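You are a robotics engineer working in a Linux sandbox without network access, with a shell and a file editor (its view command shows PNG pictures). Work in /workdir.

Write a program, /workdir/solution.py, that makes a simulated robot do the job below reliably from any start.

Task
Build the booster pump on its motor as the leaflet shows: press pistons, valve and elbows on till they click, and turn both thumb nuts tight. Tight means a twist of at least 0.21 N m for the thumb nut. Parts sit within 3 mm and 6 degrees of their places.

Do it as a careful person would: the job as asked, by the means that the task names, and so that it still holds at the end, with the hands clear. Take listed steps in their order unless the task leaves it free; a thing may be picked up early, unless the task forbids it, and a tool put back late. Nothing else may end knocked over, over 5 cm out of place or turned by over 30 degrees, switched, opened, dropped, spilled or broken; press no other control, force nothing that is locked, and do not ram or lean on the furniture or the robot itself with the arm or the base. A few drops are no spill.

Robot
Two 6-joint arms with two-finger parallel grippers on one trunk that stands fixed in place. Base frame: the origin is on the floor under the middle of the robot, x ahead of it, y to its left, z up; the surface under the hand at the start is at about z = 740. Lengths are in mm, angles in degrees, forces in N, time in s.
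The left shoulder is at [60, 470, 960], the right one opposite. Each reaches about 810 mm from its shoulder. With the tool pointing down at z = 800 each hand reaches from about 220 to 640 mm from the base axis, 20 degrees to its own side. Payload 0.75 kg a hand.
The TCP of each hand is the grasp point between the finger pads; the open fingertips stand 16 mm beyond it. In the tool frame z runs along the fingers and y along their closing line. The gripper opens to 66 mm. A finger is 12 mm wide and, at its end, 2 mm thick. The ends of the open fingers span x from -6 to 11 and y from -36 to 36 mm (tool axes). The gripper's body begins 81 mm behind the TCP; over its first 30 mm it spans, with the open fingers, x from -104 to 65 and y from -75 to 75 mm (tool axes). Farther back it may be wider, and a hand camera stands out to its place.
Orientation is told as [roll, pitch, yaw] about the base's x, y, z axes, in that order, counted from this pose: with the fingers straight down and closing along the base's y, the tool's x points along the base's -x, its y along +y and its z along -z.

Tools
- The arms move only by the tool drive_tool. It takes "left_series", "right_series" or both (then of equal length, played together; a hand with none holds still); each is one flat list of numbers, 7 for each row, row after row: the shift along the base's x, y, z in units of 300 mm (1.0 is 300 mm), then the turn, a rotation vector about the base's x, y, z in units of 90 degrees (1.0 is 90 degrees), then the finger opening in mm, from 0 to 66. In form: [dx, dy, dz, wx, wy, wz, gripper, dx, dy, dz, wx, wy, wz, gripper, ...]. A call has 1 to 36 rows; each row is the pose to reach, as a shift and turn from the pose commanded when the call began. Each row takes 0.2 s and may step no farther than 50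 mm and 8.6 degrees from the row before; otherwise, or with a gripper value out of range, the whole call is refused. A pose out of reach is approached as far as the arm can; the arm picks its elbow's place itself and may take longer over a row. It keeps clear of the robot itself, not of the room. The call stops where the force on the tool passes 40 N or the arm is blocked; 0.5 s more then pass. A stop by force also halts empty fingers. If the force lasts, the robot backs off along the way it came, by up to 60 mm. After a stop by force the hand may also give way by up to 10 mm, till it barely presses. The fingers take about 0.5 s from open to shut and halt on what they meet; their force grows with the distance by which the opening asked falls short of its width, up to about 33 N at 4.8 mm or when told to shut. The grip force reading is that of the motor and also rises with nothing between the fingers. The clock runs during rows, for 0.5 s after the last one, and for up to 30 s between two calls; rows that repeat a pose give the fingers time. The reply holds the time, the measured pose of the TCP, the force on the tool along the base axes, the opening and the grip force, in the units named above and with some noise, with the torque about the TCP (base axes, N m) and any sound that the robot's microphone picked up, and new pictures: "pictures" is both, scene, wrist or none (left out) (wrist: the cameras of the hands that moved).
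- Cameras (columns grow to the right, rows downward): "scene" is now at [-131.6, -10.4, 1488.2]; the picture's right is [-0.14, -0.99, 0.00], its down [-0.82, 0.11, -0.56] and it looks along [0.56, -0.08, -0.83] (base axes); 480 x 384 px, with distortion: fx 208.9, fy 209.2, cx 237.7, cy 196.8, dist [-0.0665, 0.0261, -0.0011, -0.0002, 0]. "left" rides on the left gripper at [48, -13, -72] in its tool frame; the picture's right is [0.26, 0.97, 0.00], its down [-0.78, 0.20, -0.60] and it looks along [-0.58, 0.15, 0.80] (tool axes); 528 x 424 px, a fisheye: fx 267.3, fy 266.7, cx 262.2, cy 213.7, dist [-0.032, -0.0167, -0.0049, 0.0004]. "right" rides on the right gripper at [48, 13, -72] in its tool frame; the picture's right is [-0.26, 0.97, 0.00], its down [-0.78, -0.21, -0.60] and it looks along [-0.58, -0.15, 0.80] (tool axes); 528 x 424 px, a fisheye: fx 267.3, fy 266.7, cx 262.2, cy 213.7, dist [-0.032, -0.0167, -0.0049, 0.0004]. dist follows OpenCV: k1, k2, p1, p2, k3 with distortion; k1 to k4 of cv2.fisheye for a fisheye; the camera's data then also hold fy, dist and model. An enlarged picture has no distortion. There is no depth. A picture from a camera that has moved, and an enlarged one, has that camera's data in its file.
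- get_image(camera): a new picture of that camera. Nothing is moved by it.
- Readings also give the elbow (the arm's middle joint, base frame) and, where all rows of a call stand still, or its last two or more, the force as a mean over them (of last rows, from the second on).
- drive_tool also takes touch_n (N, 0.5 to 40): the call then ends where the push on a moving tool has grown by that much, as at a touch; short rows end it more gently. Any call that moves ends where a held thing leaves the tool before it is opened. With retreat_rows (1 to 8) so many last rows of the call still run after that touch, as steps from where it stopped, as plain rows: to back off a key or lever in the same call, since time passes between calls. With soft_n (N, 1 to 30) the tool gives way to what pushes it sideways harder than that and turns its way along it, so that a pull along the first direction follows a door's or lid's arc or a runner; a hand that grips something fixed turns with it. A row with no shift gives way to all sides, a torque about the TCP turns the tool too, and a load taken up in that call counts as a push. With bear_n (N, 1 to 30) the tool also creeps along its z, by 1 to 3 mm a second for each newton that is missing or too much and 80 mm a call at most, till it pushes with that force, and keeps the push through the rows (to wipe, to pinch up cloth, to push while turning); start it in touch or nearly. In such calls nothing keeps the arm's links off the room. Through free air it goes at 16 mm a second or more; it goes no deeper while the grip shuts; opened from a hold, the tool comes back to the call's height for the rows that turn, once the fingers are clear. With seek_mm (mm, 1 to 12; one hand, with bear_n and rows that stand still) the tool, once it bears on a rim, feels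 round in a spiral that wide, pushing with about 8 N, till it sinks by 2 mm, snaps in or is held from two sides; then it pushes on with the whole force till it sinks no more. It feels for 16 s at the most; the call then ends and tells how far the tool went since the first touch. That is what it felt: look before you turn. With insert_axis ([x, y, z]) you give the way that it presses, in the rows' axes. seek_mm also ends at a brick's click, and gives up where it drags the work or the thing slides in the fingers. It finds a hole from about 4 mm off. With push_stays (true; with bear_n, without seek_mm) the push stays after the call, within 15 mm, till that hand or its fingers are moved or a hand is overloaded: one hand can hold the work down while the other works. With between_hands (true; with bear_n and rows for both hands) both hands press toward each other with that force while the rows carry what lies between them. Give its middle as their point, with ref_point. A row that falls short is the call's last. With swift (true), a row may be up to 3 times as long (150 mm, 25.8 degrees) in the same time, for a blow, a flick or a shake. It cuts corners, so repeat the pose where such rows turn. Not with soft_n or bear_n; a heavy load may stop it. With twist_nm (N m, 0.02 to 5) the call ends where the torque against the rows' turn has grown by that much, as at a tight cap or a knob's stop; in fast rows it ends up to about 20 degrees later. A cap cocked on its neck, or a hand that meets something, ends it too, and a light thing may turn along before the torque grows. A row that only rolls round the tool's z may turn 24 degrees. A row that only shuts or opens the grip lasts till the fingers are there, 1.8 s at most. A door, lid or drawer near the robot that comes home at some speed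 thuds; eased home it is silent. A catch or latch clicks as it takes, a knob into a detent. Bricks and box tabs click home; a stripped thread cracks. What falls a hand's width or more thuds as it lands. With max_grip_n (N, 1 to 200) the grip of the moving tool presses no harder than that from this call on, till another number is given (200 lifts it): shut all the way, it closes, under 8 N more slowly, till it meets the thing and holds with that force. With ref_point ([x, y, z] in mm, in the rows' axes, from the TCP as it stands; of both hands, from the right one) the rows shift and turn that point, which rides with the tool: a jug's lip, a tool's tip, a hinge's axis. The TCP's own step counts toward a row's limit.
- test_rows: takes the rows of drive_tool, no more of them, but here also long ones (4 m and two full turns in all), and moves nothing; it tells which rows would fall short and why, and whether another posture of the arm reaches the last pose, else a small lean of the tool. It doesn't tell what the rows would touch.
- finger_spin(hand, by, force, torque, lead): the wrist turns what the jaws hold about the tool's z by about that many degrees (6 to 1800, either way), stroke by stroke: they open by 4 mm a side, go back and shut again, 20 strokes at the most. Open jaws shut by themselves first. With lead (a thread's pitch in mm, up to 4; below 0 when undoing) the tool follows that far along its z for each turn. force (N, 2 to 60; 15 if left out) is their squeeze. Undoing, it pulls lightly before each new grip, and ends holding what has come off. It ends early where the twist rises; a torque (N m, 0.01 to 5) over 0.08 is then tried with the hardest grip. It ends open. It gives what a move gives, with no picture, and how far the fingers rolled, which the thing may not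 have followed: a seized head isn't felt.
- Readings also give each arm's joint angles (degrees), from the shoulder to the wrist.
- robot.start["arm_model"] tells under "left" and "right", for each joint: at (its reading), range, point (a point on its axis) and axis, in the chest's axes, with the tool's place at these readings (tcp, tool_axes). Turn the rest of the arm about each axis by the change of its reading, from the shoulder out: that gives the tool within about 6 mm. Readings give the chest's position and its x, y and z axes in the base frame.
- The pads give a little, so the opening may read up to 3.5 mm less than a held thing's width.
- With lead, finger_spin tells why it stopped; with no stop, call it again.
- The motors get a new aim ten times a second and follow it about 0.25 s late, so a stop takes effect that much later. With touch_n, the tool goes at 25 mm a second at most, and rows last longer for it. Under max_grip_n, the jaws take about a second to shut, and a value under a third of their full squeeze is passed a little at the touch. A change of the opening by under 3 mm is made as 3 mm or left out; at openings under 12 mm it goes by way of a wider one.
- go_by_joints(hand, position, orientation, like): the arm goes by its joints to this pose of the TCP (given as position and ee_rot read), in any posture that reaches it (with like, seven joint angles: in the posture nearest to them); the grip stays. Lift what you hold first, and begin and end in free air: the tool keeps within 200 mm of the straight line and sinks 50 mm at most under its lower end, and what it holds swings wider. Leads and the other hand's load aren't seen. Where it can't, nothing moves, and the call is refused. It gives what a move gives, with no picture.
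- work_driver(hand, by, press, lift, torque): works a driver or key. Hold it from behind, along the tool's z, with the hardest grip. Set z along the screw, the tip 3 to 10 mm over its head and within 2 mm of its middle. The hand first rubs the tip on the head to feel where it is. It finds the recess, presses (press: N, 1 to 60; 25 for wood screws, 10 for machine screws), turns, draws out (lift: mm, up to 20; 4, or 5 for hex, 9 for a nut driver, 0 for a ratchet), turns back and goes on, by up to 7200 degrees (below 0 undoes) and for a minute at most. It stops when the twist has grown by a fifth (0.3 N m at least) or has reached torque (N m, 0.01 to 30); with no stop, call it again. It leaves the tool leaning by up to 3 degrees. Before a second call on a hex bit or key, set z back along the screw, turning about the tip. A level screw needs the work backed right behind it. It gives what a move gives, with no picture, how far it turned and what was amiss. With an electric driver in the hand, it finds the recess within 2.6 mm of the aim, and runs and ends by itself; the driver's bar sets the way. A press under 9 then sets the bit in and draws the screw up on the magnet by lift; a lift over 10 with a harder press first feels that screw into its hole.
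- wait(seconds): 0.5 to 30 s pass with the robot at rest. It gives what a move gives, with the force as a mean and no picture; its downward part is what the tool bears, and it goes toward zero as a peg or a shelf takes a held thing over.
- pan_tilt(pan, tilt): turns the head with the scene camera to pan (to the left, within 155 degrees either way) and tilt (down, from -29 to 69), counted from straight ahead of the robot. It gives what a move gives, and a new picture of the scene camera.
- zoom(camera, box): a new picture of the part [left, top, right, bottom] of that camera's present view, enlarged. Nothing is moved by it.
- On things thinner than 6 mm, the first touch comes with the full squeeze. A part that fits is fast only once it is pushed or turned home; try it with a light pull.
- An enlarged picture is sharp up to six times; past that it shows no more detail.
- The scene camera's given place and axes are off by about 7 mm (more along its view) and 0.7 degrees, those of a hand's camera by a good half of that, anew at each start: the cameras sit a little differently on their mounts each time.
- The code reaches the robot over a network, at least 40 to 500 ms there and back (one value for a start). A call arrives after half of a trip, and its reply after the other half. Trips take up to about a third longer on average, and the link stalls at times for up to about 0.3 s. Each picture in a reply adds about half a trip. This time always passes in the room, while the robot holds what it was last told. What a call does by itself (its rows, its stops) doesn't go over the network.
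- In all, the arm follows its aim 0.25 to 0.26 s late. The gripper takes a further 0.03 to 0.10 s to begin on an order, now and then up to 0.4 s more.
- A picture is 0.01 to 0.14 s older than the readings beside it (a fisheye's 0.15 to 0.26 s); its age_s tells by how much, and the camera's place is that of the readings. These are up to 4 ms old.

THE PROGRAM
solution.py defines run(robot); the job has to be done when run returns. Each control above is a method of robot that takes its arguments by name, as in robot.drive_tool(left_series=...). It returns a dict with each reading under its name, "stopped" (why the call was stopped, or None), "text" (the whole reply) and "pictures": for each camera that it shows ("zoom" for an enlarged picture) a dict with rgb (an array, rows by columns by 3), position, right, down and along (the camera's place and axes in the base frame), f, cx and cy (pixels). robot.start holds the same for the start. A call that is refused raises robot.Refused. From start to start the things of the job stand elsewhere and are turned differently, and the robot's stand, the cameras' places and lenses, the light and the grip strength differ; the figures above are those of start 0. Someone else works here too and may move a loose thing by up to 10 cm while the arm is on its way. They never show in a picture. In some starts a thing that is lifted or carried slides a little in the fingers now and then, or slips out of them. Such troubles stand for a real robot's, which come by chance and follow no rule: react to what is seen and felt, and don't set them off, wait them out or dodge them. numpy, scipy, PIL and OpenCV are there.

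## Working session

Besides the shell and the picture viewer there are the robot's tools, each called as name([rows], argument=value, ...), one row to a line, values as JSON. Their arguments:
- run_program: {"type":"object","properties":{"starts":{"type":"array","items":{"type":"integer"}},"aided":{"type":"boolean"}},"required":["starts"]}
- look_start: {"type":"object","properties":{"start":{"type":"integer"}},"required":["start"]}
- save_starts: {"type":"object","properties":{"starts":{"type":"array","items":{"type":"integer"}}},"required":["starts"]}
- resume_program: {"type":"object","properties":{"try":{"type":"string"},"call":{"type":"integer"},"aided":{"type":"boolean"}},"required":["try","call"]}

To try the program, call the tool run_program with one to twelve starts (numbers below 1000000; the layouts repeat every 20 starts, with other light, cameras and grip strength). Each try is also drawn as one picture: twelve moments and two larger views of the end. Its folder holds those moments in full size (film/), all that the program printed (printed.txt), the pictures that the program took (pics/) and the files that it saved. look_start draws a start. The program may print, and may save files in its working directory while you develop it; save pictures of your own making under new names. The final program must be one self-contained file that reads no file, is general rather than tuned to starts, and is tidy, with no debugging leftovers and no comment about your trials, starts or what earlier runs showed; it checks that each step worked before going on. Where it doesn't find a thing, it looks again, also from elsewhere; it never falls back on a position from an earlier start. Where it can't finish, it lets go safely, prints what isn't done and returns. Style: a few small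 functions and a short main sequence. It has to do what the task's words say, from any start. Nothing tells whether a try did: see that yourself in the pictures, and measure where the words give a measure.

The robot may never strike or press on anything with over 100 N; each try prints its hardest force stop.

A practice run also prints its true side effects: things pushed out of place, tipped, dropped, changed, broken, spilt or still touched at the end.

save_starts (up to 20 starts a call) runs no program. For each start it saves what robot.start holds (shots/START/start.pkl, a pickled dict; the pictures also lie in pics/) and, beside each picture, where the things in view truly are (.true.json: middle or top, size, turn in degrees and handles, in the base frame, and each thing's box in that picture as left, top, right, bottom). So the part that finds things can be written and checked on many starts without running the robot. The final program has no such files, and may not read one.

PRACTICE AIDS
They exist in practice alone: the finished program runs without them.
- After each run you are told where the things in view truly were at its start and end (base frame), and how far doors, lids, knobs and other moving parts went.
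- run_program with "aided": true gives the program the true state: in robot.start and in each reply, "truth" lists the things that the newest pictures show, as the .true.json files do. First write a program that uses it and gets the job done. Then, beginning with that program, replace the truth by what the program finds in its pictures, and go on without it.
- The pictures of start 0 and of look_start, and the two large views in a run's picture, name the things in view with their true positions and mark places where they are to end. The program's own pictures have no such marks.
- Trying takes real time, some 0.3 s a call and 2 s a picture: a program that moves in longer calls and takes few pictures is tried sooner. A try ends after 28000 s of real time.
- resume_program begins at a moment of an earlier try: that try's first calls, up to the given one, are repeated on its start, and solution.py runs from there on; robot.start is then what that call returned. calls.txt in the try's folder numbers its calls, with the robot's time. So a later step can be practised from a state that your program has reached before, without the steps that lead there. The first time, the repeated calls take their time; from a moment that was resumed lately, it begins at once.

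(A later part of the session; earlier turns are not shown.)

```bash
cd /workdir && cat src/g_rig.py src/z_main.py
```

```text
# ---------------------------------------------------------------- seeing

KIT = [MOTOR, BEARING, WOBBLE, HOUSING, DIAPHRAGM, *[PISTON] * 4, VALVE_PLATE, VALVE, GASKET, HEAD, *[NUT, ELBOW] * 2]
BENCH = (470, -50), (250, 510)


class Rig:
    """The robot, with all that it believes of itself and the parts."""

    def __init__(self, robot):
        self.robot, self.belief = robot, Belief()
        self.left, self.right = self.arms = Arm(self, "left"), Arm(self, "right")
        self.neck = Frame(self.belief, None, camera_pose(robot.start["pictures"]["scene"]), spread(0, 0))
        self.scene = Camera(self, "scene", self.neck, np.eye(4), spread((6, 6, 9), .6))
        self.parts, self.lost = [], [Part(self.belief, kind) for kind in KIT]
        self.motor = self.lost[0]
        self.clutter, self.label, self.clicked = None, 0, False
        self.doubted, self.missed = [], []

    def call(self, tool, **arguments):
        try:
            reply = getattr(self.robot, tool)(**arguments)
        except self.robot.Refused as refusal:
            raise Trouble(f"{tool} was refused: {refusal}")
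        if "left_position" in reply:
            for arm in self.arms:
                arm.take(reply)
        self.clicked |= any(sound in str(reply.get("heard")) for sound in ("snap", "click"))
        return reply

    def other(self, arm):
        return self.left if arm is self.right else self.right

    def lose(self, part, how):
        """Gives up what is known of a part's place, and ends the attempt."""
        if part in self.parts:
            part.ride_on(None)
            self.parts.remove(part)
            self.lost.append(part)
            self.doubted.append(part.T[:3, 3])
        raise Trouble(f"the {part.kind.name} {how}")

    def regain(self, part):
        self.lost.remove(part)
        self.parts.append(part)

    def mounted(self):
        return [part for part in self.parts if isinstance(part.parent, Part)]

    def hiders(self, camera, thing, besides=()):
        """What may stand between a camera and a thing."""
        view, place = inv(camera.T), thing.T[:3, 3]
        return [(view @ other.T, other.solids, .8 if isinstance(other, Fingers) else -.25)
                for other in self.parts + [arm.fingers for arm in self.arms]
                if other not in (thing, *besides) and norm(other.T[:3, 3] - place) < (400 if isinstance(other, Fingers) else 130)]

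    def locate(self, picture, camera, thing):
        """Fits a thing to a picture and takes that in, if it fits."""
        (T, H), riders = thing.seen_from(camera), self.mounted() if thing is self.motor else []
        solids = thing.solids + [Screen(solid, inv(thing.T) @ part.T) for part in riders for solid in part.solids]
        fit = picture.fit(solids, T, H @ self.belief.cov @ H.T + np.diag(spread(.1, .05) ** 2), self.hiders(camera, thing, riders))
        fits = fit.merit >= (.4 if isinstance(thing, Fingers) else .5)
        if fits:
            self.belief.learn(H, fit.information, fit.pull)
        return fits

    def around(self, camera, part):
        """Points round where a camera expects a part, the wider the more that is in doubt."""
        H = part.seen_from(camera)[1][:3]
        half = part.kind.radius + 2 + 2 * np.sqrt(np.trace(H @ self.belief.cov @ H.T))
        return moved(part.T, np.vstack([np.c_[compass(45) * half, np.full(8, z)] for z in (part.kind.bottom, part.kind.height)]))

    def look(self, camera, part, *doubts):
        """Looks at a part, allowing for one more doubt each time, till it fits."""
        for doubt in doubts:
            part.loosen(doubt)
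            if self.locate(camera.picture(self.around(camera, part)), camera, part):
                return True
        return False


def spot_parts(rig, picture, camera, kinds, place, extent, strayed=False):
    """Searches a picture for parts of some kinds; yields each new one's kind and its pose in the camera's frame."""
    view, doubt, found = inv(camera.T), spread(6, 8) if strayed else spread(4, (1, 1, 5)), []
    for kind in kinds:
        level = TABLE_Z + (TRAY_DEPTH if strayed else kind.stands)
        for attitude in kind.attitudes if strayed else [np.eye(4)]:
            found += [(score * .8 ** sum(norm(moved(camera.T, fit.T[:3, 3]) - spot) < 15 for spot in rig.doubted), kind, fit.T)
                      for score, fit in search(picture, camera.T, kind, attitude, level, place, extent, doubt)]
    taken = []
    for score, kind, T in sorted(found, key=lambda each: -each[0]):
        known = [moved(view @ part.T, part.kind.middle) for part in rig.parts if part.kind.is_plate == kind.is_plate]
        middle, known = moved(T, kind.middle), known + [point for other, point in taken if other is kind]
        if score > .3 and all(norm(np.cross(middle, point)) > min(kind.radius, 12) * norm(point) for point in known):
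            taken.append((kind, middle))
            yield kind, T


def adopt(rig, picture, camera, part, T):
    """Takes in that a part lies where a picture shows it."""
    part.put(camera, T, spread(1.5, 2))
    part.loosen(spread(0, 0), .02 * (part.T - camera.T)[:3, 3])
    rig.locate(picture, camera, part)
    part.ride_on(None)


def views(rig):
    """Pictures of the bench from one place after another, each with its camera and the area to search."""
    for turned in (False, True):
        for arm in rig.arms:
            park(rig, arm)
        if turned:
            rig.neck.local = camera_pose(rig.call("pan_tilt", pan=-4, tilt=50)["pictures"]["scene"])
        yield rig.scene.panorama(corners_of((*BENCH[0], TABLE_Z + 25), (*BENCH[1], 25))), rig.scene, *BENCH
    for (arm, side), y in itertools.product(((rig.right, -1), (rig.left, 1)), (290, 50)):
        place = np.add(rig.motor.T[:2, 3] if rig.motor in rig.parts else BENCH[0], (-20, side * y))
        view_from(rig, arm, (*place, TABLE_Z), 0, (5, 15, 25, 35), (380, 450, 520))
        yield arm.camera.panorama(corners_of((*place, TABLE_Z), (150, 150, 0))), arm.camera, place, (150, 150)


def find(rig):
    """Searches for the parts as they are laid out, the motor first, till all are found or no view is left."""
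    for picture, camera, place, extent in views(rig):
        for kinds in ({MOTOR}, set(KIT) - {MOTOR}):
            for kind, T in spot_parts(rig, picture, camera, kinds & {part.kind for part in rig.lost}, place, extent):
                part = next((part for part in rig.lost if part.kind is kind), None)
                if part:
                    rig.regain(part)
                    adopt(rig, picture, camera, part, T)
                    upright = at(*part.T[:2, 3], TABLE_Z + kind.stands, yaw_of(part.T))
                    part.expect(None, upright, spread((999, 999, .5), (.15, .15, 999)))
        if camera is rig.scene and rig.motor in rig.parts:
            rig.label += label_side(picture, camera, rig.motor)
            rig.clutter = clutter(picture, camera, rig.motor)
        if not rig.lost:
            return
    if rig.motor in rig.lost:
        raise Trouble("the motor is not to be seen")


def examine(rig, part, spot):
    """Has a close look from two sides at a place where a lost part may lie; tells whether it does."""
    arm, kind = min(rig.arms, key=lambda arm: norm(spot - arm.linkage.shoulder)), part.kind
    stance = (10, 20, 30, 40), np.array([190, 240, 300]) + kind.radius
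    view_from(rig, arm, spot, -30, *stance)
    picture = arm.camera.picture(corners_of(spot, np.add(max(kind.radius, kind.height), (12, 12, 0))), 0)
    for _, T in spot_parts(rig, picture, arm.camera, {kind}, spot[:2], (10, 10), strayed=True):
        adopt(rig, picture, arm.camera, part, T)
        view_from(rig, arm, spot, 30, *stance)
        return rig.look(arm.camera, part, spread(1, 2))
    return False


def recover(rig, part):
    """Searches for a part that is not where it was, however it may lie now."""
    part.strayed = True
    for picture, camera, place, extent in views(rig):
        found = spot_parts(rig, picture, camera, {part.kind}, place, extent, strayed=True)
        for spot in [moved(camera.T @ T, part.kind.middle) for _, T in found][:3]:
            if examine(rig, part, spot):
                return rig.regain(part)
            rig.doubted.append(spot)
    raise Trouble(f"the {part.kind.name} is not to be seen")


def clutter(picture, camera, motor):
    """The points of the table that do not look like the mat on which the motor stands."""
    view, points = inv(camera.T), grid(motor.T[:2, 3], 280, 5)
    around_base = moved(motor.T, np.c_[compass(10) * (105, 85), np.full(36, MOTOR.bottom)])
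    mat = np.median(picture.colours(around_base, view), 0)
    return points[likeness(picture.colours(np.c_[points, np.full(len(points), TABLE_Z)], view), mat) < .35]


def label_side(picture, camera, motor):
    """Evidence that the label is on the motor's -y side (above 0) or opposite (below 0)."""
    T, votes = motor.seen_from(camera)[0], 0
    eye = inv(T)[:2, 3]
    for side, angle in itertools.product((-1, 1), np.radians(np.arange(-36, 37, 6))):
        outward = side * np.array([np.sin(angle), -np.cos(angle)])
        points = np.array([[*outward * 33.8, z] for z in (-38, -44, -60, -66, -78, -84)])
        if outward @ eye > .5 * norm(eye) and picture.in_view(points, T, motor.solids, ()).all():
            light = picture.colours(points, T).mean(1) + 10
            votes += side * np.clip(np.log(np.median(light[:4]) / light[4:].mean()) - .45, -.45, .45)
    return votes


def calibrate(rig, arm):
    """Learns the errors of an arm and its camera from the motor and the hand's own fingers."""
    camera, motor, seen = arm.camera, rig.motor, 0
    rig.locate(camera.picture(moved(arm.fingers.T, corners_of((0, 0, -14), (12, 42, 18)))), camera, arm.fingers)
    for turn, leans in ((0, (20, 30, 40, 50)), (-35, (5, 15, 25, 40, 55)), (35, (25, 35, 45, 55)), (0, (45, 55)),
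                        (20, (10, 25, 40, 55))):
        view_from(rig, arm, motor.T[:3, 3], turn, leans, (270, 320, 380, 450))
        picture = camera.picture(rig.around(camera, motor), 0)
        if rig.locate(picture, camera, motor):
            seen += 1
            rig.label += label_side(picture, camera, motor)
        if seen == 4:
            break
    if seen < 3:
        rig.label = 0
        rig.lose(motor, f"is not where the {arm.side} hand's camera expects it")
# ---------------------------------------------------------------- the job

def leaflet(facing):
    """The steps: a part's kind, what it goes on, its seat there, and how far above that it is first guided."""
    return [(BEARING, MOTOR, at(), 10.7), (WOBBLE, MOTOR, at(z=4), 8), (HOUSING, MOTOR, at(), STUD_TIP),
            (DIAPHRAGM, MOTOR, at(z=20), STUD_TIP - 20), *((PISTON, DIAPHRAGM, at(x, y, 3), 6) for x, y in PEGS),
            (VALVE_PLATE, MOTOR, at(z=23), STUD_TIP - 23), (VALVE, VALVE_PLATE, at(z=15), 6),
            (GASKET, MOTOR, at(z=38), STUD_TIP - 38), (HEAD, MOTOR, at(z=40), STUD_TIP - 40),
            *((NUT, MOTOR, at(x, 0, NUT_SEAT + THREAD), STUD_TIP - NUT_SEAT - THREAD) for x in STUDS),
            *((ELBOW, HEAD, at(0, y, 24, facing), 13.3) for y in SPIGOTS)]


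def get_ready(rig):
    find(rig)
    for arm in rig.arms:
        calibrate(rig, arm)


def stand_back(rig):
    """Puts down what a hand still holds, and gets both hands clear."""
    for arm in rig.arms:
        if arm.held and is_upright(arm.held.T):
            check_hold(rig, arm, arm.held)
            x, y, z = place = arm.held.T[:3, 3]
            arm.go(arm.held, at(x, y, max(z, floor(rig, place)), yaw_of(arm.held.T)))
        elif not arm.held and arm.fingers.T[2, 3] < floor(rig, arm.fingers.T[:3, 3]):
            let_go(arm, min(arm.fingers.opening + 10, 66))
    for arm in rig.arms:
        if arm.held:
            park(rig, rig.other(arm))
            put_down(rig, arm, arm.held, free_places(rig, arm.held, arm.held.kind.attitudes, 8))
    for arm in rig.arms:
        park(rig, arm)


def persist(rig, action, *arguments):
    """Does something; after trouble it stands back and tries again. Tells whether it worked."""
    for _ in range(5):
        try:
            action(rig, *arguments)
            return True
        except Trouble as trouble:
            print(f"Trouble: {trouble}.")
            if action is not stand_back:
                persist(rig, stand_back)
    return False


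def do_step(rig, kind, on, seat, entry):
    part = next(part for part in rig.parts + rig.lost if part.kind is kind and part.parent is None)
    support = next(part for part in rig.parts + rig.lost if part.kind is on)
    return persist(rig, mount, part, support, seat, entry) and (kind is not NUT or persist(rig, tighten, part))


def run(robot):
    rig = Rig(robot)
    ready = persist(rig, get_ready)
    steps = leaflet(facing=180 * (rig.label < 0))
    while ready and steps and do_step(rig, *steps[0]):
        steps.pop(0)
    persist(rig, stand_back)
    print("Not done: " + ", ".join(kind.name for kind, *_ in steps) + "." if steps else "The pump is built.")
```

```bash
cd /workdir && cat src/f_robot.py src/j_nuts.py
```

```text
# ---------------------------------------------------------------- cameras and arms

class Camera(Frame):
    def __init__(self, rig, name, parent, local, doubt):
        super().__init__(rig.belief, parent, local, doubt)
        self.rig, self.name, lens = rig, name, rig.robot.start["pictures"][name]
        self.size = np.array(lens["rgb"].shape[1::-1])
        self.matrix = np.array([[lens["f"], 0, lens["cx"]], [0, lens["fy"], lens["cy"]], [0, 0, 1]])
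        self.dist, self.fisheye = np.array(lens["dist"], float), lens["model"] == "fisheye"

    def frame_around(self, points):
        """The corners of the part of the plain picture that shows some points."""
        ahead = moved(inv(self.T), points)[None]
        ahead[..., 2] = np.maximum(ahead[..., 2], 10)
        project = cv2.fisheye.projectPoints if self.fisheye else cv2.projectPoints
        uv = project(ahead, np.zeros(3), np.zeros(3), self.matrix, self.dist)[0].reshape(-1, 2)
        return np.clip(uv.min(0), 0, self.size), np.clip(uv.max(0), 0, self.size)

    def zoom(self, middle, size):
        corner = np.clip(middle - size / 2, 0, self.size - size)
        tile = self.rig.call("zoom", camera=self.name, box=np.r_[corner, corner + size].tolist())["pictures"]["zoom"]
        for arm in self.rig.arms:
            if arm.camera is self:
                arm.stands_at(camera_pose(tile) @ inv(arm.mount))
        return tile

    def picture(self, points, border=10):
        low, high = self.frame_around(points)
        tile = self.zoom((low + high) / 2, np.full(2, np.clip((high - low).max() + 2 * border, 90, 400)))
        return Picture(tile["rgb"], tile["f"], tile["cx"], tile["cy"])

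    def panorama(self, points):
        low, high = self.frame_around(points)
        size = self.size / 4.8
        counts = np.maximum(np.ceil((high - low) / (.92 * size)), 1).astype(int)
        return stitched([self.zoom(low + (high - low) * (np.array(cell) + .5) / counts, size) for cell in np.ndindex(*counts)])


class Arm:
    """An arm and its hand. Each joint trails its command by a lead, and by its play against the way it last went."""
    PLAY = np.array([.09, .4, .2, .12, .16, .12])
    NO_STEP = np.array([.03, .04, .06, .1, .08, .25])
    EASE = np.array([.12, .2, .12, .5, .5, 1])
    STIFFNESS = np.array([5, 5.5, 6, 2, 2.7, 1])

    def __init__(self, rig, side):
        start = rig.robot.start
        self.rig, self.side = rig, side
        self.linkage = Linkage(np.add(start["arm_model"][side]["point"][1], start["chest position"]).round())
        self.joints = Joints(rig.belief, self.linkage)
        self.wrist = Flex(rig.belief, self.joints)
        self.fingers = Fingers(rig.belief, self.wrist)
        self.mount = inv(self.read_pose(start)) @ camera_pose(start["pictures"][side])
        self.camera = Camera(rig, side, self.wrist, self.mount, spread(3, .45))
        self.take(start)
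        self.command = self.aim = self.joints.read
        self.lead = self.way = np.zeros(6)
        self.opening, self.held, self.width = 66, None, 0

    def read_pose(self, reply):
        turn = Rotation.from_euler("xyz", reply[self.side + "_ee_rot"], degrees=True)
        return pose(turn.as_matrix(), reply[self.side + "_position"]) @ DOWN

    def stands_at(self, T):
        before, self.joints.read = self.joints.read, self.linkage.inverse(T)
        self.wrist.fade(.5 + 4 * norm(self.joints.read - before))

    def take(self, reply):
        self.stands_at(self.read_pose(reply))
        self.force, self.twist = np.array(reply[self.side + "_ft_force"]), reply[self.side + "_torque"][2]
        self.fingers.opening = reply[self.side + "_opening"]

    def joints_for(self, frame, T):
        """The readings at which a frame that rides on the hand is at T."""
        return self.linkage.inverse(T @ inv(frame.T) @ self.joints.T) - self.joints.offsets

    def send(self, aims, **options):
        """Commands some joint positions in turn; tells whether the call ran through."""
        steps = [self.command]
        for aim in np.clip(aims, LOWEST - 3, HIGHEST + 3):
            steps += self.linkage.steps(steps[-1], aim)
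        for first in range(1, len(steps), 24):
            origin, poses = self.linkage.forward(self.command), [self.linkage.forward(q) for q in steps[first:first + 24]]
            rows = [[*(T - origin)[:3, 3] / 300, *untwist(T @ inv(origin))[3:] / 90, self.opening] for T in poses]
            reply = self.rig.call("drive_tool", **{self.side + "_series": np.ravel(rows).tolist()}, **options)
            self.command = steps[first:first + 24][-1]
            if reply["stopped"] or "out of reach" in reply["text"]:
                self.command = self.aim = self.joints.read
                if self.held and "left the tool" in reply["text"]:
                    self.lose_hold()
                return False
        return True

    def squashes(self, part):
        return self.held is part and part.kind.soft and self.fingers.opening < self.width - 3.6

    def lose_hold(self):
        part, self.held = self.held, None
        self.rig.lose(part, "slipped out of the fingers")

    def follow(self, path, free=True, **options):
        """Goes through some joint readings. In free air it learns the lead anew."""
        aims = []
        for joints in path:
            moving = abs(joints - self.aim) > self.NO_STEP
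            self.way, self.aim = np.where(moving, np.sign(joints - self.aim), self.way), np.where(moving, joints, self.aim)
            aims.append(joints + self.lead + self.way * self.PLAY)
        done = self.send(aims, **options)
        if done and free:
            self.learn_lead()
        return done

    def learn_lead(self):
        self.aim, self.lead = self.joints.read, self.command - self.joints.read - self.way * self.PLAY

    def trim_lead(self):
        """Keeps of the lead what shifts the fingertips; the rest is the slack of a stretched arm, and does not last."""
        J = (carried(TIP) @ self.linkage.jacobian(self.joints.read))[:3]
        self.lead = np.linalg.pinv(J) @ J @ self.lead

    def line_to(self, frame, T, speed=20):
        """The joint readings along a straight line of a frame that rides on the hand; it slows toward the end."""
        here = frame.T
        change = untwist(inv(here) @ T)
        length = max(norm(change[:3]), 4 * norm(change[3:]))
        shares = 1 - np.linspace(1, 0, int(1.5 * length / speed) + 2 + (length > 6))[1:] ** 1.5
        return [self.joints_for(frame, here @ twist(share * change)) for share in shares]

    def swing_to(self, frame, T, floor):
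        """Like line_to, but by the joints. The shoulder keeps the frame over the height that floor gives for each place."""
        start, goal, here = self.joints.read, self.joints_for(frame, T), frame.T
        on_hand, path = (inv(self.joints.T) @ here)[:, 3], []
        count = int(max(norm((T - here)[:3, 3]) / 22, abs(goal - start).max() / 5)) + 3
        for share in (1 - np.cos(np.linspace(0, np.pi, count + 1)[1:])) / 2:
            joints = start + share * (goal - start)
            there = (self.linkage.forward(joints + self.joints.offsets) @ on_hand)[:3]
            lowest = max(floor(there), min(here[2, 3], T[2, 3]))
            joints[1] -= np.degrees(max(lowest - there[2], 0) / norm((there - self.linkage.shoulder)[:2]))
            path.append(joints)
        return path

    def move(self, path):
        if not self.follow(path):
            raise Trouble(f"the {self.side} arm was stopped")

    def go(self, frame, T):
        self.move(self.line_to(frame, T))

    def nudge(self, frame, T, height=1.):
        """A small step of an upright frame toward T, most of it by the light joints; height is how little that counts."""
        here = frame.T
        J = carried(inv(self.joints.T) @ here @ pose(here[:3, :3].T, 0)) @ self.linkage.jacobian(self.joints.read + self.joints.offsets)
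        off = np.r_[(T - here)[:3, 3], untwist(T @ inv(here))[3:]]
        J, off = (np.divide(a.T, (.3, .3, height, 1.2, 1.2, .6)).T for a in (J, off))
        self.move([self.joints.read + solve(J.T @ J + np.diag(self.EASE ** -2), J.T @ off)])

    def settle(self, frame, T, within, tries=4):
        """Corrects till a frame that rides on the hand is at T; its height counts less."""
        for _ in range(tries):
            aside = (frame.T - T)[:3, 3]
            if max(norm(aside[:2]) / within, abs(aside[2]) / (.6 + within), norm(untwist(inv(T) @ frame.T)[3:]) / 1.5) < 1:
                return
            self.nudge(frame, T, .6)

    def bear(self, rest, load):
        """A step toward pressing straight down with a load."""
        J = self.joints.T[:3, :3] @ self.linkage.jacobian(self.joints.read)[:3]
        self.send([self.command + np.degrees(J.T @ (self.force - rest.force - [0, 0, load])) / 1000 / self.STIFFNESS])

    def rest(self):
        """The readings in free air, to compare with later."""
        return Rest(self.force, self.lead)

    def load(self, rest):
        return (self.force - rest.force)[2]

    def relax(self, rest):
        self.aim, self.lead, self.way = self.joints.read, rest.lead, np.zeros(6)
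        self.follow([self.aim], free=False)

    def grip(self, opening, force=200):
        self.opening = opening
        self.send([self.command] * 2, max_grip_n=force)


Rest = collections.namedtuple("Rest", "force lead")


def within_limits(joints):
    return ((joints > LOWEST) & (joints < HIGHEST)).all()


# ---------------------------------------------------------------- turning the nuts

NUT_SEAT, THREAD, PITCH = 58, 6.6, 1
NUT_OPEN, NUT_GRIP_Z, OVER_NUT, LIGHT_GRIP = 42, 5.5, 11, 6
DRAGGING, TIGHT = .1, .38


def sweep(rig, arm, nut, lean):
    """The longest clockwise run of headings over which the fingers can hold a nut."""
    grip, points, low = grip_pose(lean, NUT_GRIP_Z), obstacles(rig, nut), moved(rig.motor.T, [*nut.local[:2, 3], NUT_SEAT])
    headings = arm.linkage.heading(low) + np.arange(150, -151, -7.5)
    runs = itertools.groupby(headings, lambda heading: cost(arm, at(*low, heading) @ grip, THREAD, NUT_OPEN, points) < 9)
    return max((list(run) for free, run in runs if free), key=len, default=[])


def check_nut(rig, arm, nut):
    """Looks where a nut is now; the motor may have shifted under it."""
    nut.loosen(spread((0, 0, .3), (0, 0, 8)))
    for shift in (.3, 3):
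        rig.motor.loosen(spread((shift, shift, 0), (0, 0, .7 * shift)))
        picture = arm.camera.picture(moved(nut.T, corners_of((0, 0, 0), (24, 24, 14))))
        if rig.locate(picture, arm.camera, nut):
            rig.locate(picture, arm.camera, next(part for part in rig.parts if part.kind is HEAD))
            return
    raise Trouble("the thumb nut is not where it was")


def plan_turning(rig, nut):
    """The arm, its grip and the headings of a stroke: long strokes count, and a small lean."""
    sweeps = [(arm, lean, sweep(rig, arm, nut, lean)) for arm, lean in itertools.product(rig.arms, np.arange(0, 56, 5))]
    _, arm, lean, headings = least((lean / 3.5 - min(len(run), 28) - 99 * (len(run) > 8), arm, lean, run) for arm, lean, run in sweeps)
    if len(headings) < 5:
        raise Trouble("no hand has room to turn the thumb nut")
    return arm, grip_pose(lean, NUT_GRIP_Z), np.array(headings)


def around_nut(nut, grip, heading, rise=0):
    return at(*nut.T[:3, 3] + [0, 0, rise], heading) @ grip


def arc(arm, nut, grip, headings, rise):
    return [arm.joints_for(arm.fingers, around_nut(nut, grip, heading, rise)) for heading in headings]


def nearly_down(nut):
    return nut.local[2, 3] < NUT_SEAT + 2.5


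def reach_for(rig, arm, nut, grip, heading):
    """Looks at a nut from just above it, and brings the open fingers down round it."""
    check_nut(rig, arm, nut)
    arm.settle(arm.fingers, around_nut(nut, grip, heading, OVER_NUT), 3)
    arm.go(arm.fingers, around_nut(nut, grip, heading, 2))
    arm.settle(arm.fingers, around_nut(nut, grip, heading), 1.5, 3)


def turn_lightly(arm, nut, grip, headings):
    """One stroke with a grip that slips once the nut is down, keeping level with it; tells whether it began to drag."""
    arm.grip(0, LIGHT_GRIP)
    arm.trim_lead()
    rise = -1
    for stations in np.array_split(headings[1:], 1 + len(headings) // (5 if nearly_down(nut) else 9)):
        if not arm.follow(arc(arm, nut, grip, stations, rise), free=False):
            return False
        *aside, height = (arm.fingers.T - around_nut(nut, grip, stations[-1]))[:3, 3]
        if nearly_down(nut) and (arm.twist > DRAGGING or norm(aside) > 6):
            return True
        rise -= np.clip(.8 * height, -2.5, 2.5)
    return False


def turn_firmly(arm, nut, grip, headings):
    """A short stroke with the full grip, in smaller steps as the twist grows; tells whether the nut got tight."""
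    arm.grip(0)
    arm.trim_lead()
    heading, end = headings[0], max(headings[-1], headings[0] - 100)
    while heading > end:
        heading -= 3 if arm.twist > 1.5 * DRAGGING else 7
        if not arm.follow(arc(arm, nut, grip, [heading], -.5), free=False):
            return False
        if arm.twist > TIGHT:
            return True
    return False


def turn_back(arm, nut, grip, headings):
    """Opens the fingers and goes back above the nut to the beginning of a stroke."""
    arm.grip(NUT_OPEN)
    turned = max((headings[0] - yaw_of(arm.fingers.T @ inv(grip)) + 30) % 360 - 30, 0)
    nut.local = nut.local @ at(z=-min(.8 * PITCH * turned / 360, nut.local[2, 3] - NUT_SEAT))
    arm.go(arm.fingers, at(z=OVER_NUT) @ arm.fingers.T)
    arm.trim_lead()
    arm.move(arc(arm, nut, grip, headings[headings >= headings[0] - turned][::-1], OVER_NUT))


def tighten(rig, nut):
    """Runs a nut down lightly till it drags or sinks no more, then turns it on firmly till it is tight."""
    check_motor(rig, rig.left)
    arm, grip, headings = plan_turning(rig, nut)
    park(rig, rig.other(arm))
    travel(rig, arm, arm.fingers, around_nut(nut, grip, headings[0], 22), NUT_OPEN)
    turns, heights, firm = np.ptp(headings) / 360, [], False
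    for _ in range(int(2 * THREAD / PITCH / turns) + 12):
        reach_for(rig, arm, nut, grip, headings[0])
        heights.append(nut.local[2, 3])
        lately = heights[:-int(np.ceil(1 / turns))][-1:]
        firm = firm and nearly_down(nut) or any(height - heights[-1] < .3 * PITCH for height in lately)
        if not firm:
            firm = turn_lightly(arm, nut, grip, headings)
        elif turn_firmly(arm, nut, grip, headings):
            let_go(arm, NUT_OPEN)
            if nearly_down(nut):
                return
            raise Trouble("the thumb nut jams before it is down")
        turn_back(arm, nut, grip, headings)
    raise Trouble("the thumb nut does not get tight")
```

```bash
cd /workdir && cat src/e_vision.py src/d_belief.py
```

```text
# ---------------------------------------------------------------- pictures

def camera_pose(data):
    axes = np.array([data["right"], data["down"], data["along"]]).T
    return pose(Rotation.from_matrix(axes).as_matrix(), data["position"])


class Picture:
    """A picture without distortion, and how well shapes fit it. Poses are in the camera's frame."""
    WAYS = compass(22.5)[:8]

    def __init__(self, rgb, f, cx, cy):
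        self.f, self.middle = f, np.array([cx, cy])
        self.image = cv2.GaussianBlur(rgb.astype(np.float32), (0, 0), .7)
        self.size = np.array(rgb.shape[1::-1])
        self.maps = {}

    def pixels(self, points):
        return points[..., :2] / points[..., 2:] * self.f + self.middle

    def sample(self, uv):
        uv = uv.astype(np.float32)
        return cv2.remap(self.image, uv[..., 0], uv[..., 1], cv2.INTER_CUBIC, borderMode=cv2.BORDER_REPLICATE)

    def in_view(self, points, T, solids, others, border=4):
        """Which points of a shape at T are in the picture and hidden neither by it nor by others."""
        ahead, eye = moved(T, points), inv(T)[:3, 3]
        uv = self.pixels(ahead)
        seen = (ahead[:, 2] > 15) & ((uv > border) & (uv < self.size - 1 - border)).all(1)
        for solid in solids:
            seen[seen] = ~solid.hides(points[seen], eye, -.25)
        for place, shape, margin in others:
            back = inv(place)
            for solid in shape:
                seen[seen] = ~solid.hides(moved(back, ahead[seen]), back[:3, 3], margin)
        return seen

    def outline(self, solids, T, others=(), border=4):
        """The points and directions of the edges in view."""
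        points, tangents = (np.vstack(each) for each in zip(*(s.edges(inv(T)[:3, 3]) for s in solids)))
        seen = self.in_view(points, T, solids, others, border)
        return points[seen], tangents[seen]

    def project(self, points, tangents, T):
        uv = self.pixels(moved(T, points))
        along = self.pixels(moved(T, points + .05 * tangents)) - uv
        return uv, along[:, ::-1] * [1, -1] / (norm(along, axis=1)[:, None] + 1e-12)

    def nearest_edges(self, uv, normals, reach):
        """How far along each normal an edge lies, and how strong it is."""
        steps = np.arange(-reach - 1.5, reach + 1.6, .5)
        line, aside = uv[:, None] + steps[:, None] * normals[:, None], (normals[:, ::-1] * [1.2, -1.2])[:, None]
        left, middle, right = (self.sample(line + k * aside) for k in (-1, 0, 1))
        profile = (left + middle + right) / 3
        slope = norm(profile[:, 2:] - profile[:, :-2], axis=2)
        before, peak, after, steps = slope[:, :-2], slope[:, 1:-1], slope[:, 2:], steps[2:-2]
        is_edge = (peak >= before) & (peak > after) & (peak > 2.5) & (peak > .7 * norm(left - right, axis=2)[:, 2:-2])
        merit = is_edge * np.sqrt(peak) * np.exp(-1.5 * (steps / reach) ** 2)
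        best = np.arange(len(uv)), merit.argmax(1)
        bulge = np.minimum(before - 2 * peak + after, -1e-6)[best]
        return steps[best[1]] + np.clip(.25 * (before - after)[best] / bulge, -.5, .5), (peak * is_edge)[best]

    def edge_maps(self, shrink):
        """For each of eight ways: how much the shrunk picture has an edge across it."""
        if shrink not in self.maps:
            image = cv2.GaussianBlur(self.image, (0, 0), .5 * shrink)[::shrink, ::shrink]
            gx, gy = cv2.Sobel(image, -1, 1, 0) / 8, cv2.Sobel(image, -1, 0, 1) / 8
            slopes = np.array([norm(gx * c + gy * s, axis=2) for c, s in self.WAYS], np.float32)
            nearby = cv2.GaussianBlur(slopes.max(0), (0, 0), 2)
            clear = np.clip((slopes - np.roll(slopes, 4, 0)) / (nearby + 3), 0, 1)
            self.maps[shrink] = [np.pad(cv2.GaussianBlur(m, (0, 0), .8), 100, constant_values=.1) for m in clear]
        return self.maps[shrink]

    def colour_map(self, colour, shrink):
        if (colour, shrink) not in self.maps:
            self.maps[colour, shrink] = np.pad(likeness(self.image[::shrink, ::shrink], colour), 100)
        return self.maps[colour, shrink]

    def shifted(self, maps, uv, reach, shrink):
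        """The mean of the maps, each at its pixel, for all shifts up to reach; gives the shifts too."""
        r = int(min(np.ceil(reach / shrink), 48))
        corners = np.clip((uv / shrink).round().astype(int), -50, self.size // shrink + 50) + 100 - r
        total = np.zeros((2 * r + 1, 2 * r + 1), np.float32)
        for values, (x, y) in zip(maps, corners.tolist()):
            total += values[y:y + 2 * r + 1, x:x + 2 * r + 1]
        return np.dstack(np.mgrid[-r:r + 1, -r:r + 1][::-1]) * shrink, total / len(uv)

    def shifted_edges(self, points, tangents, T, reach, shrink):
        uv, normals = self.project(points, tangents, T)
        maps = self.edge_maps(shrink)
        return self.shifted([maps[way] for way in np.abs(normals @ self.WAYS.T).argmax(1)], uv, reach, shrink)

    def shifted_paint(self, paint, T, reach, shrink):
        return np.mean([self.shifted(itertools.repeat(self.colour_map(colour, shrink)), self.pixels(moved(T, points)),
                                     reach, shrink)[1] for colour, points in paint], 0)

    def slopes(self, points, T):
        """How the pixels of some points move with the pose."""
        return np.stack([self.pixels(moved(T @ twist(step), points)) - self.pixels(moved(T, points))
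                         for step in np.eye(6) * 1e-3], -1) * 1e3

    def guesses(self, solids, T, cov, others):
        """The likeliest poses near T, from random ones each shifted over the picture."""
        points, tangents = self.outline(solids, T, others, border=-20)
        if len(points) < 12:
            return []
        points, tangents = (a[::1 + len(points) // 150] for a in (points, tangents))
        slopes = self.slopes(points, T)
        H = slopes.mean(0)
        scatter = H @ cov @ H.T + np.eye(2)
        gain = cov @ H.T @ inv(scatter)
        rest = cov - gain @ H @ cov
        reach, warp = 3.5 * np.sqrt(np.trace(scatter)), np.sqrt(np.einsum("nij,jk,nik->", slopes, rest, slopes) / len(points))
        shrink = int(np.clip(max(reach / 48, warp / 4, self.f / T[2, 3] / 4) + .7, 1, 6))
        random, found = np.random.default_rng(0), []
        for i in range(int(np.clip(6 * (warp / shrink) ** 2, 1, 120))):
            step = random.multivariate_normal(np.zeros(6), rest, check_valid="ignore") * (i > 0)
            shifts, scores = self.shifted_edges(points, tangents, T @ twist(step), reach, shrink)
            scores -= .006 * ((shifts @ inv(scatter)) * shifts).sum(2)
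            for _ in range(2):
                best = np.unravel_index(scores.argmax(), scores.shape)
                found.append((scores[best], T @ twist(step + gain @ shifts[best])))
                scores[norm(shifts - shifts[best], axis=2) < 3.5 * shrink] = -1
        found.sort(key=lambda each: -each[0])
        return [(guess, 3 * shrink) for score, guess in found[:6] if score > .7 * found[0][0]]

    def refine(self, solids, start, reach, T, cov, others=()):
        """Fits a shape's edges from a start; T and cov are what is known beforehand."""
        prior, pose_now = inv(cov + 1e-6 * np.eye(6)), start
        close = max(1, .2 * self.f / T[2, 3])
        for turn, reach in enumerate(np.geomspace(max(reach, 2.5 * close), 2 * close, 6)):
            if turn % 3 == 0:
                points, tangents = self.outline(solids, pose_now, others)
            if len(points) < 12:
                return Fit(T, 0, 0, None, None)
            uv, normals = self.project(points, tangents, pose_now)
            offsets, strength = self.nearest_edges(uv, normals, reach)
            J, step = np.einsum("ni,nij->nj", normals, self.slopes(points, pose_now)), np.zeros(6)
            away = untwist(inv(T) @ pose_now)
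            for _ in range(4):
                miss = offsets - J @ step
                weight = np.minimum(strength / 12, 1) / (1 + (miss / (.3 * reach)) ** 2) ** 2 / close ** 2
                step = solve(J.T * weight @ J + prior, J.T @ (weight * offsets) - prior @ away)
            pose_now = pose_now @ twist(step)
        share, information = np.mean((strength > 0) & (abs(miss) < close)), J.T * weight @ J
        surprise = (away + step) @ prior @ (away + step)
        pull = information @ away + J.T @ (weight * offsets)
        return Fit(pose_now, share, share - .004 * surprise, *self.temper(information, pull, points, pose_now))

    def temper(self, information, pull, points, T):
        """Allows for the shapes being slightly off, which tells most along the line of sight."""
        middle = points.mean(0)
        size = 2 * np.sqrt(points.var(0).sum())
        sight = inv(T)[:3, 3] - middle
        errors = np.c_[np.diag(spread(.08, 8 / size + .03)), np.r_[sight * .25 / size, 0, 0, 0]]
        errors = carried(at(*-middle)) @ errors
        softer = inv(np.eye(6) + information @ errors @ errors.T)
        return softer @ information, softer @ pull

    def fit(self, solids, T, cov, others=()):
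        fits = [self.refine(solids, guess, reach, T, cov, others) for guess, reach in self.guesses(solids, T, cov, others)]
        return max(fits, key=lambda fit: fit.merit, default=Fit(T, 0, 0, None, None))

    def colours(self, points, T):
        return self.sample(self.pixels(moved(T, points))[None])[0]

    def painted(self, paint, T, others=()):
        """How well the colours of a part at T are there, from 0 to 1."""
        shown = [(colour, points[self.in_view(points, T, (), others)]) for colour, points in paint]
        return np.mean([np.median(likeness(self.colours(points, T), colour)) for colour, points in shown if len(points)] or 0)


def likeness(rgb, colour):
    red, green, blue = np.moveaxis(np.log((np.maximum(rgb, 0) + 8) / np.add(colour, 8)), -1, 0)
    return 1 / (1 + ((red - green) / .25) ** 2 + ((green - blue) / .35) ** 2 + (green / .6) ** 2)


Fit = collections.namedtuple("Fit", "T share merit information pull")


def stitched(tiles):
    """One picture from several enlargements by a camera that stood still."""
    f = min(tile["f"] for tile in tiles)
    lows = np.array([-np.array([t["cx"], t["cy"]]) * f / t["f"] for t in tiles])
    highs = lows + [np.array(t["rgb"].shape[1::-1]) * f / t["f"] for t in tiles]
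    middle, size = -lows.min(0), np.ptp(np.vstack([lows, highs]), axis=0).astype(int).tolist()
    total = 0
    for tile, low in zip(tiles, lows):
        fade = np.outer(*(np.bartlett(n) for n in tile["rgb"].shape[:2]))[..., None] ** 2
        warp = np.c_[np.eye(2) * f / tile["f"], low + middle]
        total = total + cv2.warpAffine(np.dstack([tile["rgb"] * fade, fade]), warp, size)
    return Picture(total[..., :3] / (total[..., 3:] + 1e-12), f, *middle)


def search(picture, camera, kind, attitude, level, place, extent, doubt):
    """Where a kind of part may lie in an attitude, in a rectangle at a level: scores and fits."""
    view, z = inv(camera), level + attitude[2, 3]
    scale = picture.f / moved(view, [*place, z])[2]
    shrink = int(np.clip(scale * np.interp(kind.radius, (7, 50), (.9, 1.6)) + .5, 1, 6))
    cells = [middle + half * ((np.arange(n) + .5) * 2 / n - 1)
             for middle, half, n in zip(place, extent, np.ceil(np.divide(extent, 35 * shrink / scale)))]
    step, found, kept = np.interp(kind.radius, (20, 50), (15, 7.5)), [], []
    for x, y, yaw in itertools.product(*cells, kind.headings(attitude, step)):
        T = view @ at(x, y, level, yaw) @ attitude
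        points, tangents = picture.outline(kind.solids, T, border=-80)
        if len(points) < 12:
            continue
        shifts, scores = picture.shifted_edges(*(a[::1 + len(points) // 100] for a in (points, tangents)), T, 999, shrink)
        scores *= picture.shifted_paint(kind.paint, T, 999, shrink)
        peaks = np.flatnonzero(scores == cv2.dilate(scores, np.ones((9, 9))))
        for i in peaks[np.argsort(-scores.flat[peaks])[:5]]:
            ray = camera[:3, :3] @ [*(picture.pixels(T[:3, 3]) + shifts.reshape(-1, 2)[i] - picture.middle), picture.f]
            found.append((scores.flat[i], camera[:2, 3] + ray[:2] * (z - camera[2, 3]) / ray[2], yaw))
    period = kind.headings(attitude, 1)[-1] + 1
    for score, spot, yaw in sorted(found, key=lambda each: -each[0])[:400]:
        if len(kept) < 14 and all(norm(spot - other) > 10 or abs(wrap(yaw - turn, period)) > 25 for other, turn in kept):
            kept.append((spot, yaw))
    fits = [picture.fit(kind.solids, view @ at(*spot, level, yaw) @ attitude, np.diag(doubt ** 2)) for spot, yaw in kept]
    return [(fit.share * picture.painted(kind.paint, fit.T), fit) for fit in fits]
# ---------------------------------------------------------------- where things are

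def spread(shift, turn):
    """Standard deviations of a pose; each is one number or three."""
    return np.r_[np.broadcast_to(shift, 3), np.broadcast_to(turn, 3)].astype(float)


class Belief:
    """A Kalman filter of the errors of all frames, six numbers for each."""

    def __init__(self):
        self.frames, self.cov = [], np.zeros((0, 0))

    def add(self, frame):
        self.frames.append(frame)
        self.cov = np.pad(self.cov, (0, 6))
        return slice(len(self.cov) - 6, len(self.cov))

    def learn(self, H, information, pull):
        """Takes in a measurement of H times the errors; pull is its information times its value."""
        cross = self.cov @ H.T
        gain = cross @ inv(np.eye(6) + information @ H @ cross)
        step = gain @ pull
        self.cov -= gain @ information @ cross.T
        self.cov = (self.cov + self.cov.T) / 2 + np.diag((.04 * step) ** 2)
        for frame in self.frames:
            frame.correct(step[frame.slot])


class Frame:
    """A pose in a parent frame, or in the room."""

    def __init__(self, belief, parent, local, doubt):
        self.belief, self.slot = belief, belief.add(self)
        self.put(parent, local, doubt)

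    def put(self, parent, local, doubt):
        self.parent, self.local = parent, local
        self.belief.cov[self.slot] = self.belief.cov[:, self.slot] = 0
        self.loosen(doubt)

    @property
    def T(self):
        return self.parent.T @ self.local if self.parent else self.local

    def jacobian(self):
        J = carried(self.local) @ self.parent.jacobian() if self.parent else np.zeros((6, len(self.belief.cov)))
        J[:, self.slot] += np.eye(6)
        return J

    def correct(self, step):
        self.local = self.local @ twist(step)

    def seen_from(self, other):
        """This frame's pose in another one, and how that depends on the errors."""
        if other is None:
            return self.T, self.jacobian()
        T = inv(other.T) @ self.T
        return T, self.jacobian() - carried(T) @ other.jacobian()

    def loosen(self, doubt):
        self.belief.cov[self.slot, self.slot] += np.diag(doubt ** 2)

    def ride_on(self, parent):
        self.local, H = self.seen_from(parent)
        self.parent, cov = parent, self.belief.cov
        cov[self.slot] = H @ cov
        cov[:, self.slot] = cov @ H.T

    def expect(self, other, T, doubt):
        """Takes in that this frame lies at about T in another one."""
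        present, H = self.seen_from(other)
        information = np.diag(doubt ** -2)
        self.belief.learn(H, information, information @ untwist(inv(present) @ T))


class Joints(Frame):
    """The true pose of a tool. Its errors are the offsets of the joints' readings."""

    def __init__(self, belief, linkage):
        super().__init__(belief, None, None, spread(1, (3, 2.5, 2.5)))
        self.linkage, self.read, self.offsets = linkage, np.zeros(6), np.zeros(6)

    @property
    def T(self):
        return self.linkage.forward(self.read + self.offsets)

    def jacobian(self):
        J = np.zeros((6, len(self.belief.cov)))
        J[:, self.slot] = self.linkage.jacobian(self.read + self.offsets)
        return J

    def correct(self, step):
        self.offsets = self.offsets + step


class Flex(Frame):
    """What the offsets do not explain. It changes as the arm moves."""
    DOUBT = spread(.6, .15)

    def __init__(self, belief, parent):
        super().__init__(belief, parent, np.eye(4), self.DOUBT)

    def fade(self, travel):
        kept = np.exp(-travel / 80)
        self.local = twist(kept * untwist(self.local))
        self.belief.cov[self.slot] *= kept
        self.belief.cov[:, self.slot] *= kept
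        self.loosen(self.DOUBT * np.sqrt(1 - kept ** 2))


class Part(Frame):
    def __init__(self, belief, kind):
        super().__init__(belief, None, np.eye(4), spread(0, 0))
        self.kind, self.solids, self.strayed = kind, kind.solids, False

    def loosen(self, doubt, along=(0, 0, 0)):
        """Adds doubt along the room's axes, and along a vector."""
        axes = np.kron(np.eye(2), self.T[:3, :3].T) @ np.c_[np.diag(doubt), [*along, 0, 0, 0]]
        self.belief.cov[self.slot, self.slot] += axes @ axes.T


class Fingers(Frame):
    def __init__(self, belief, parent):
        super().__init__(belief, parent, TIP, spread(.7, .2))
        self.opening = 66

    @property
    def solids(self):
        return gripper(round(self.opening, 1))
```

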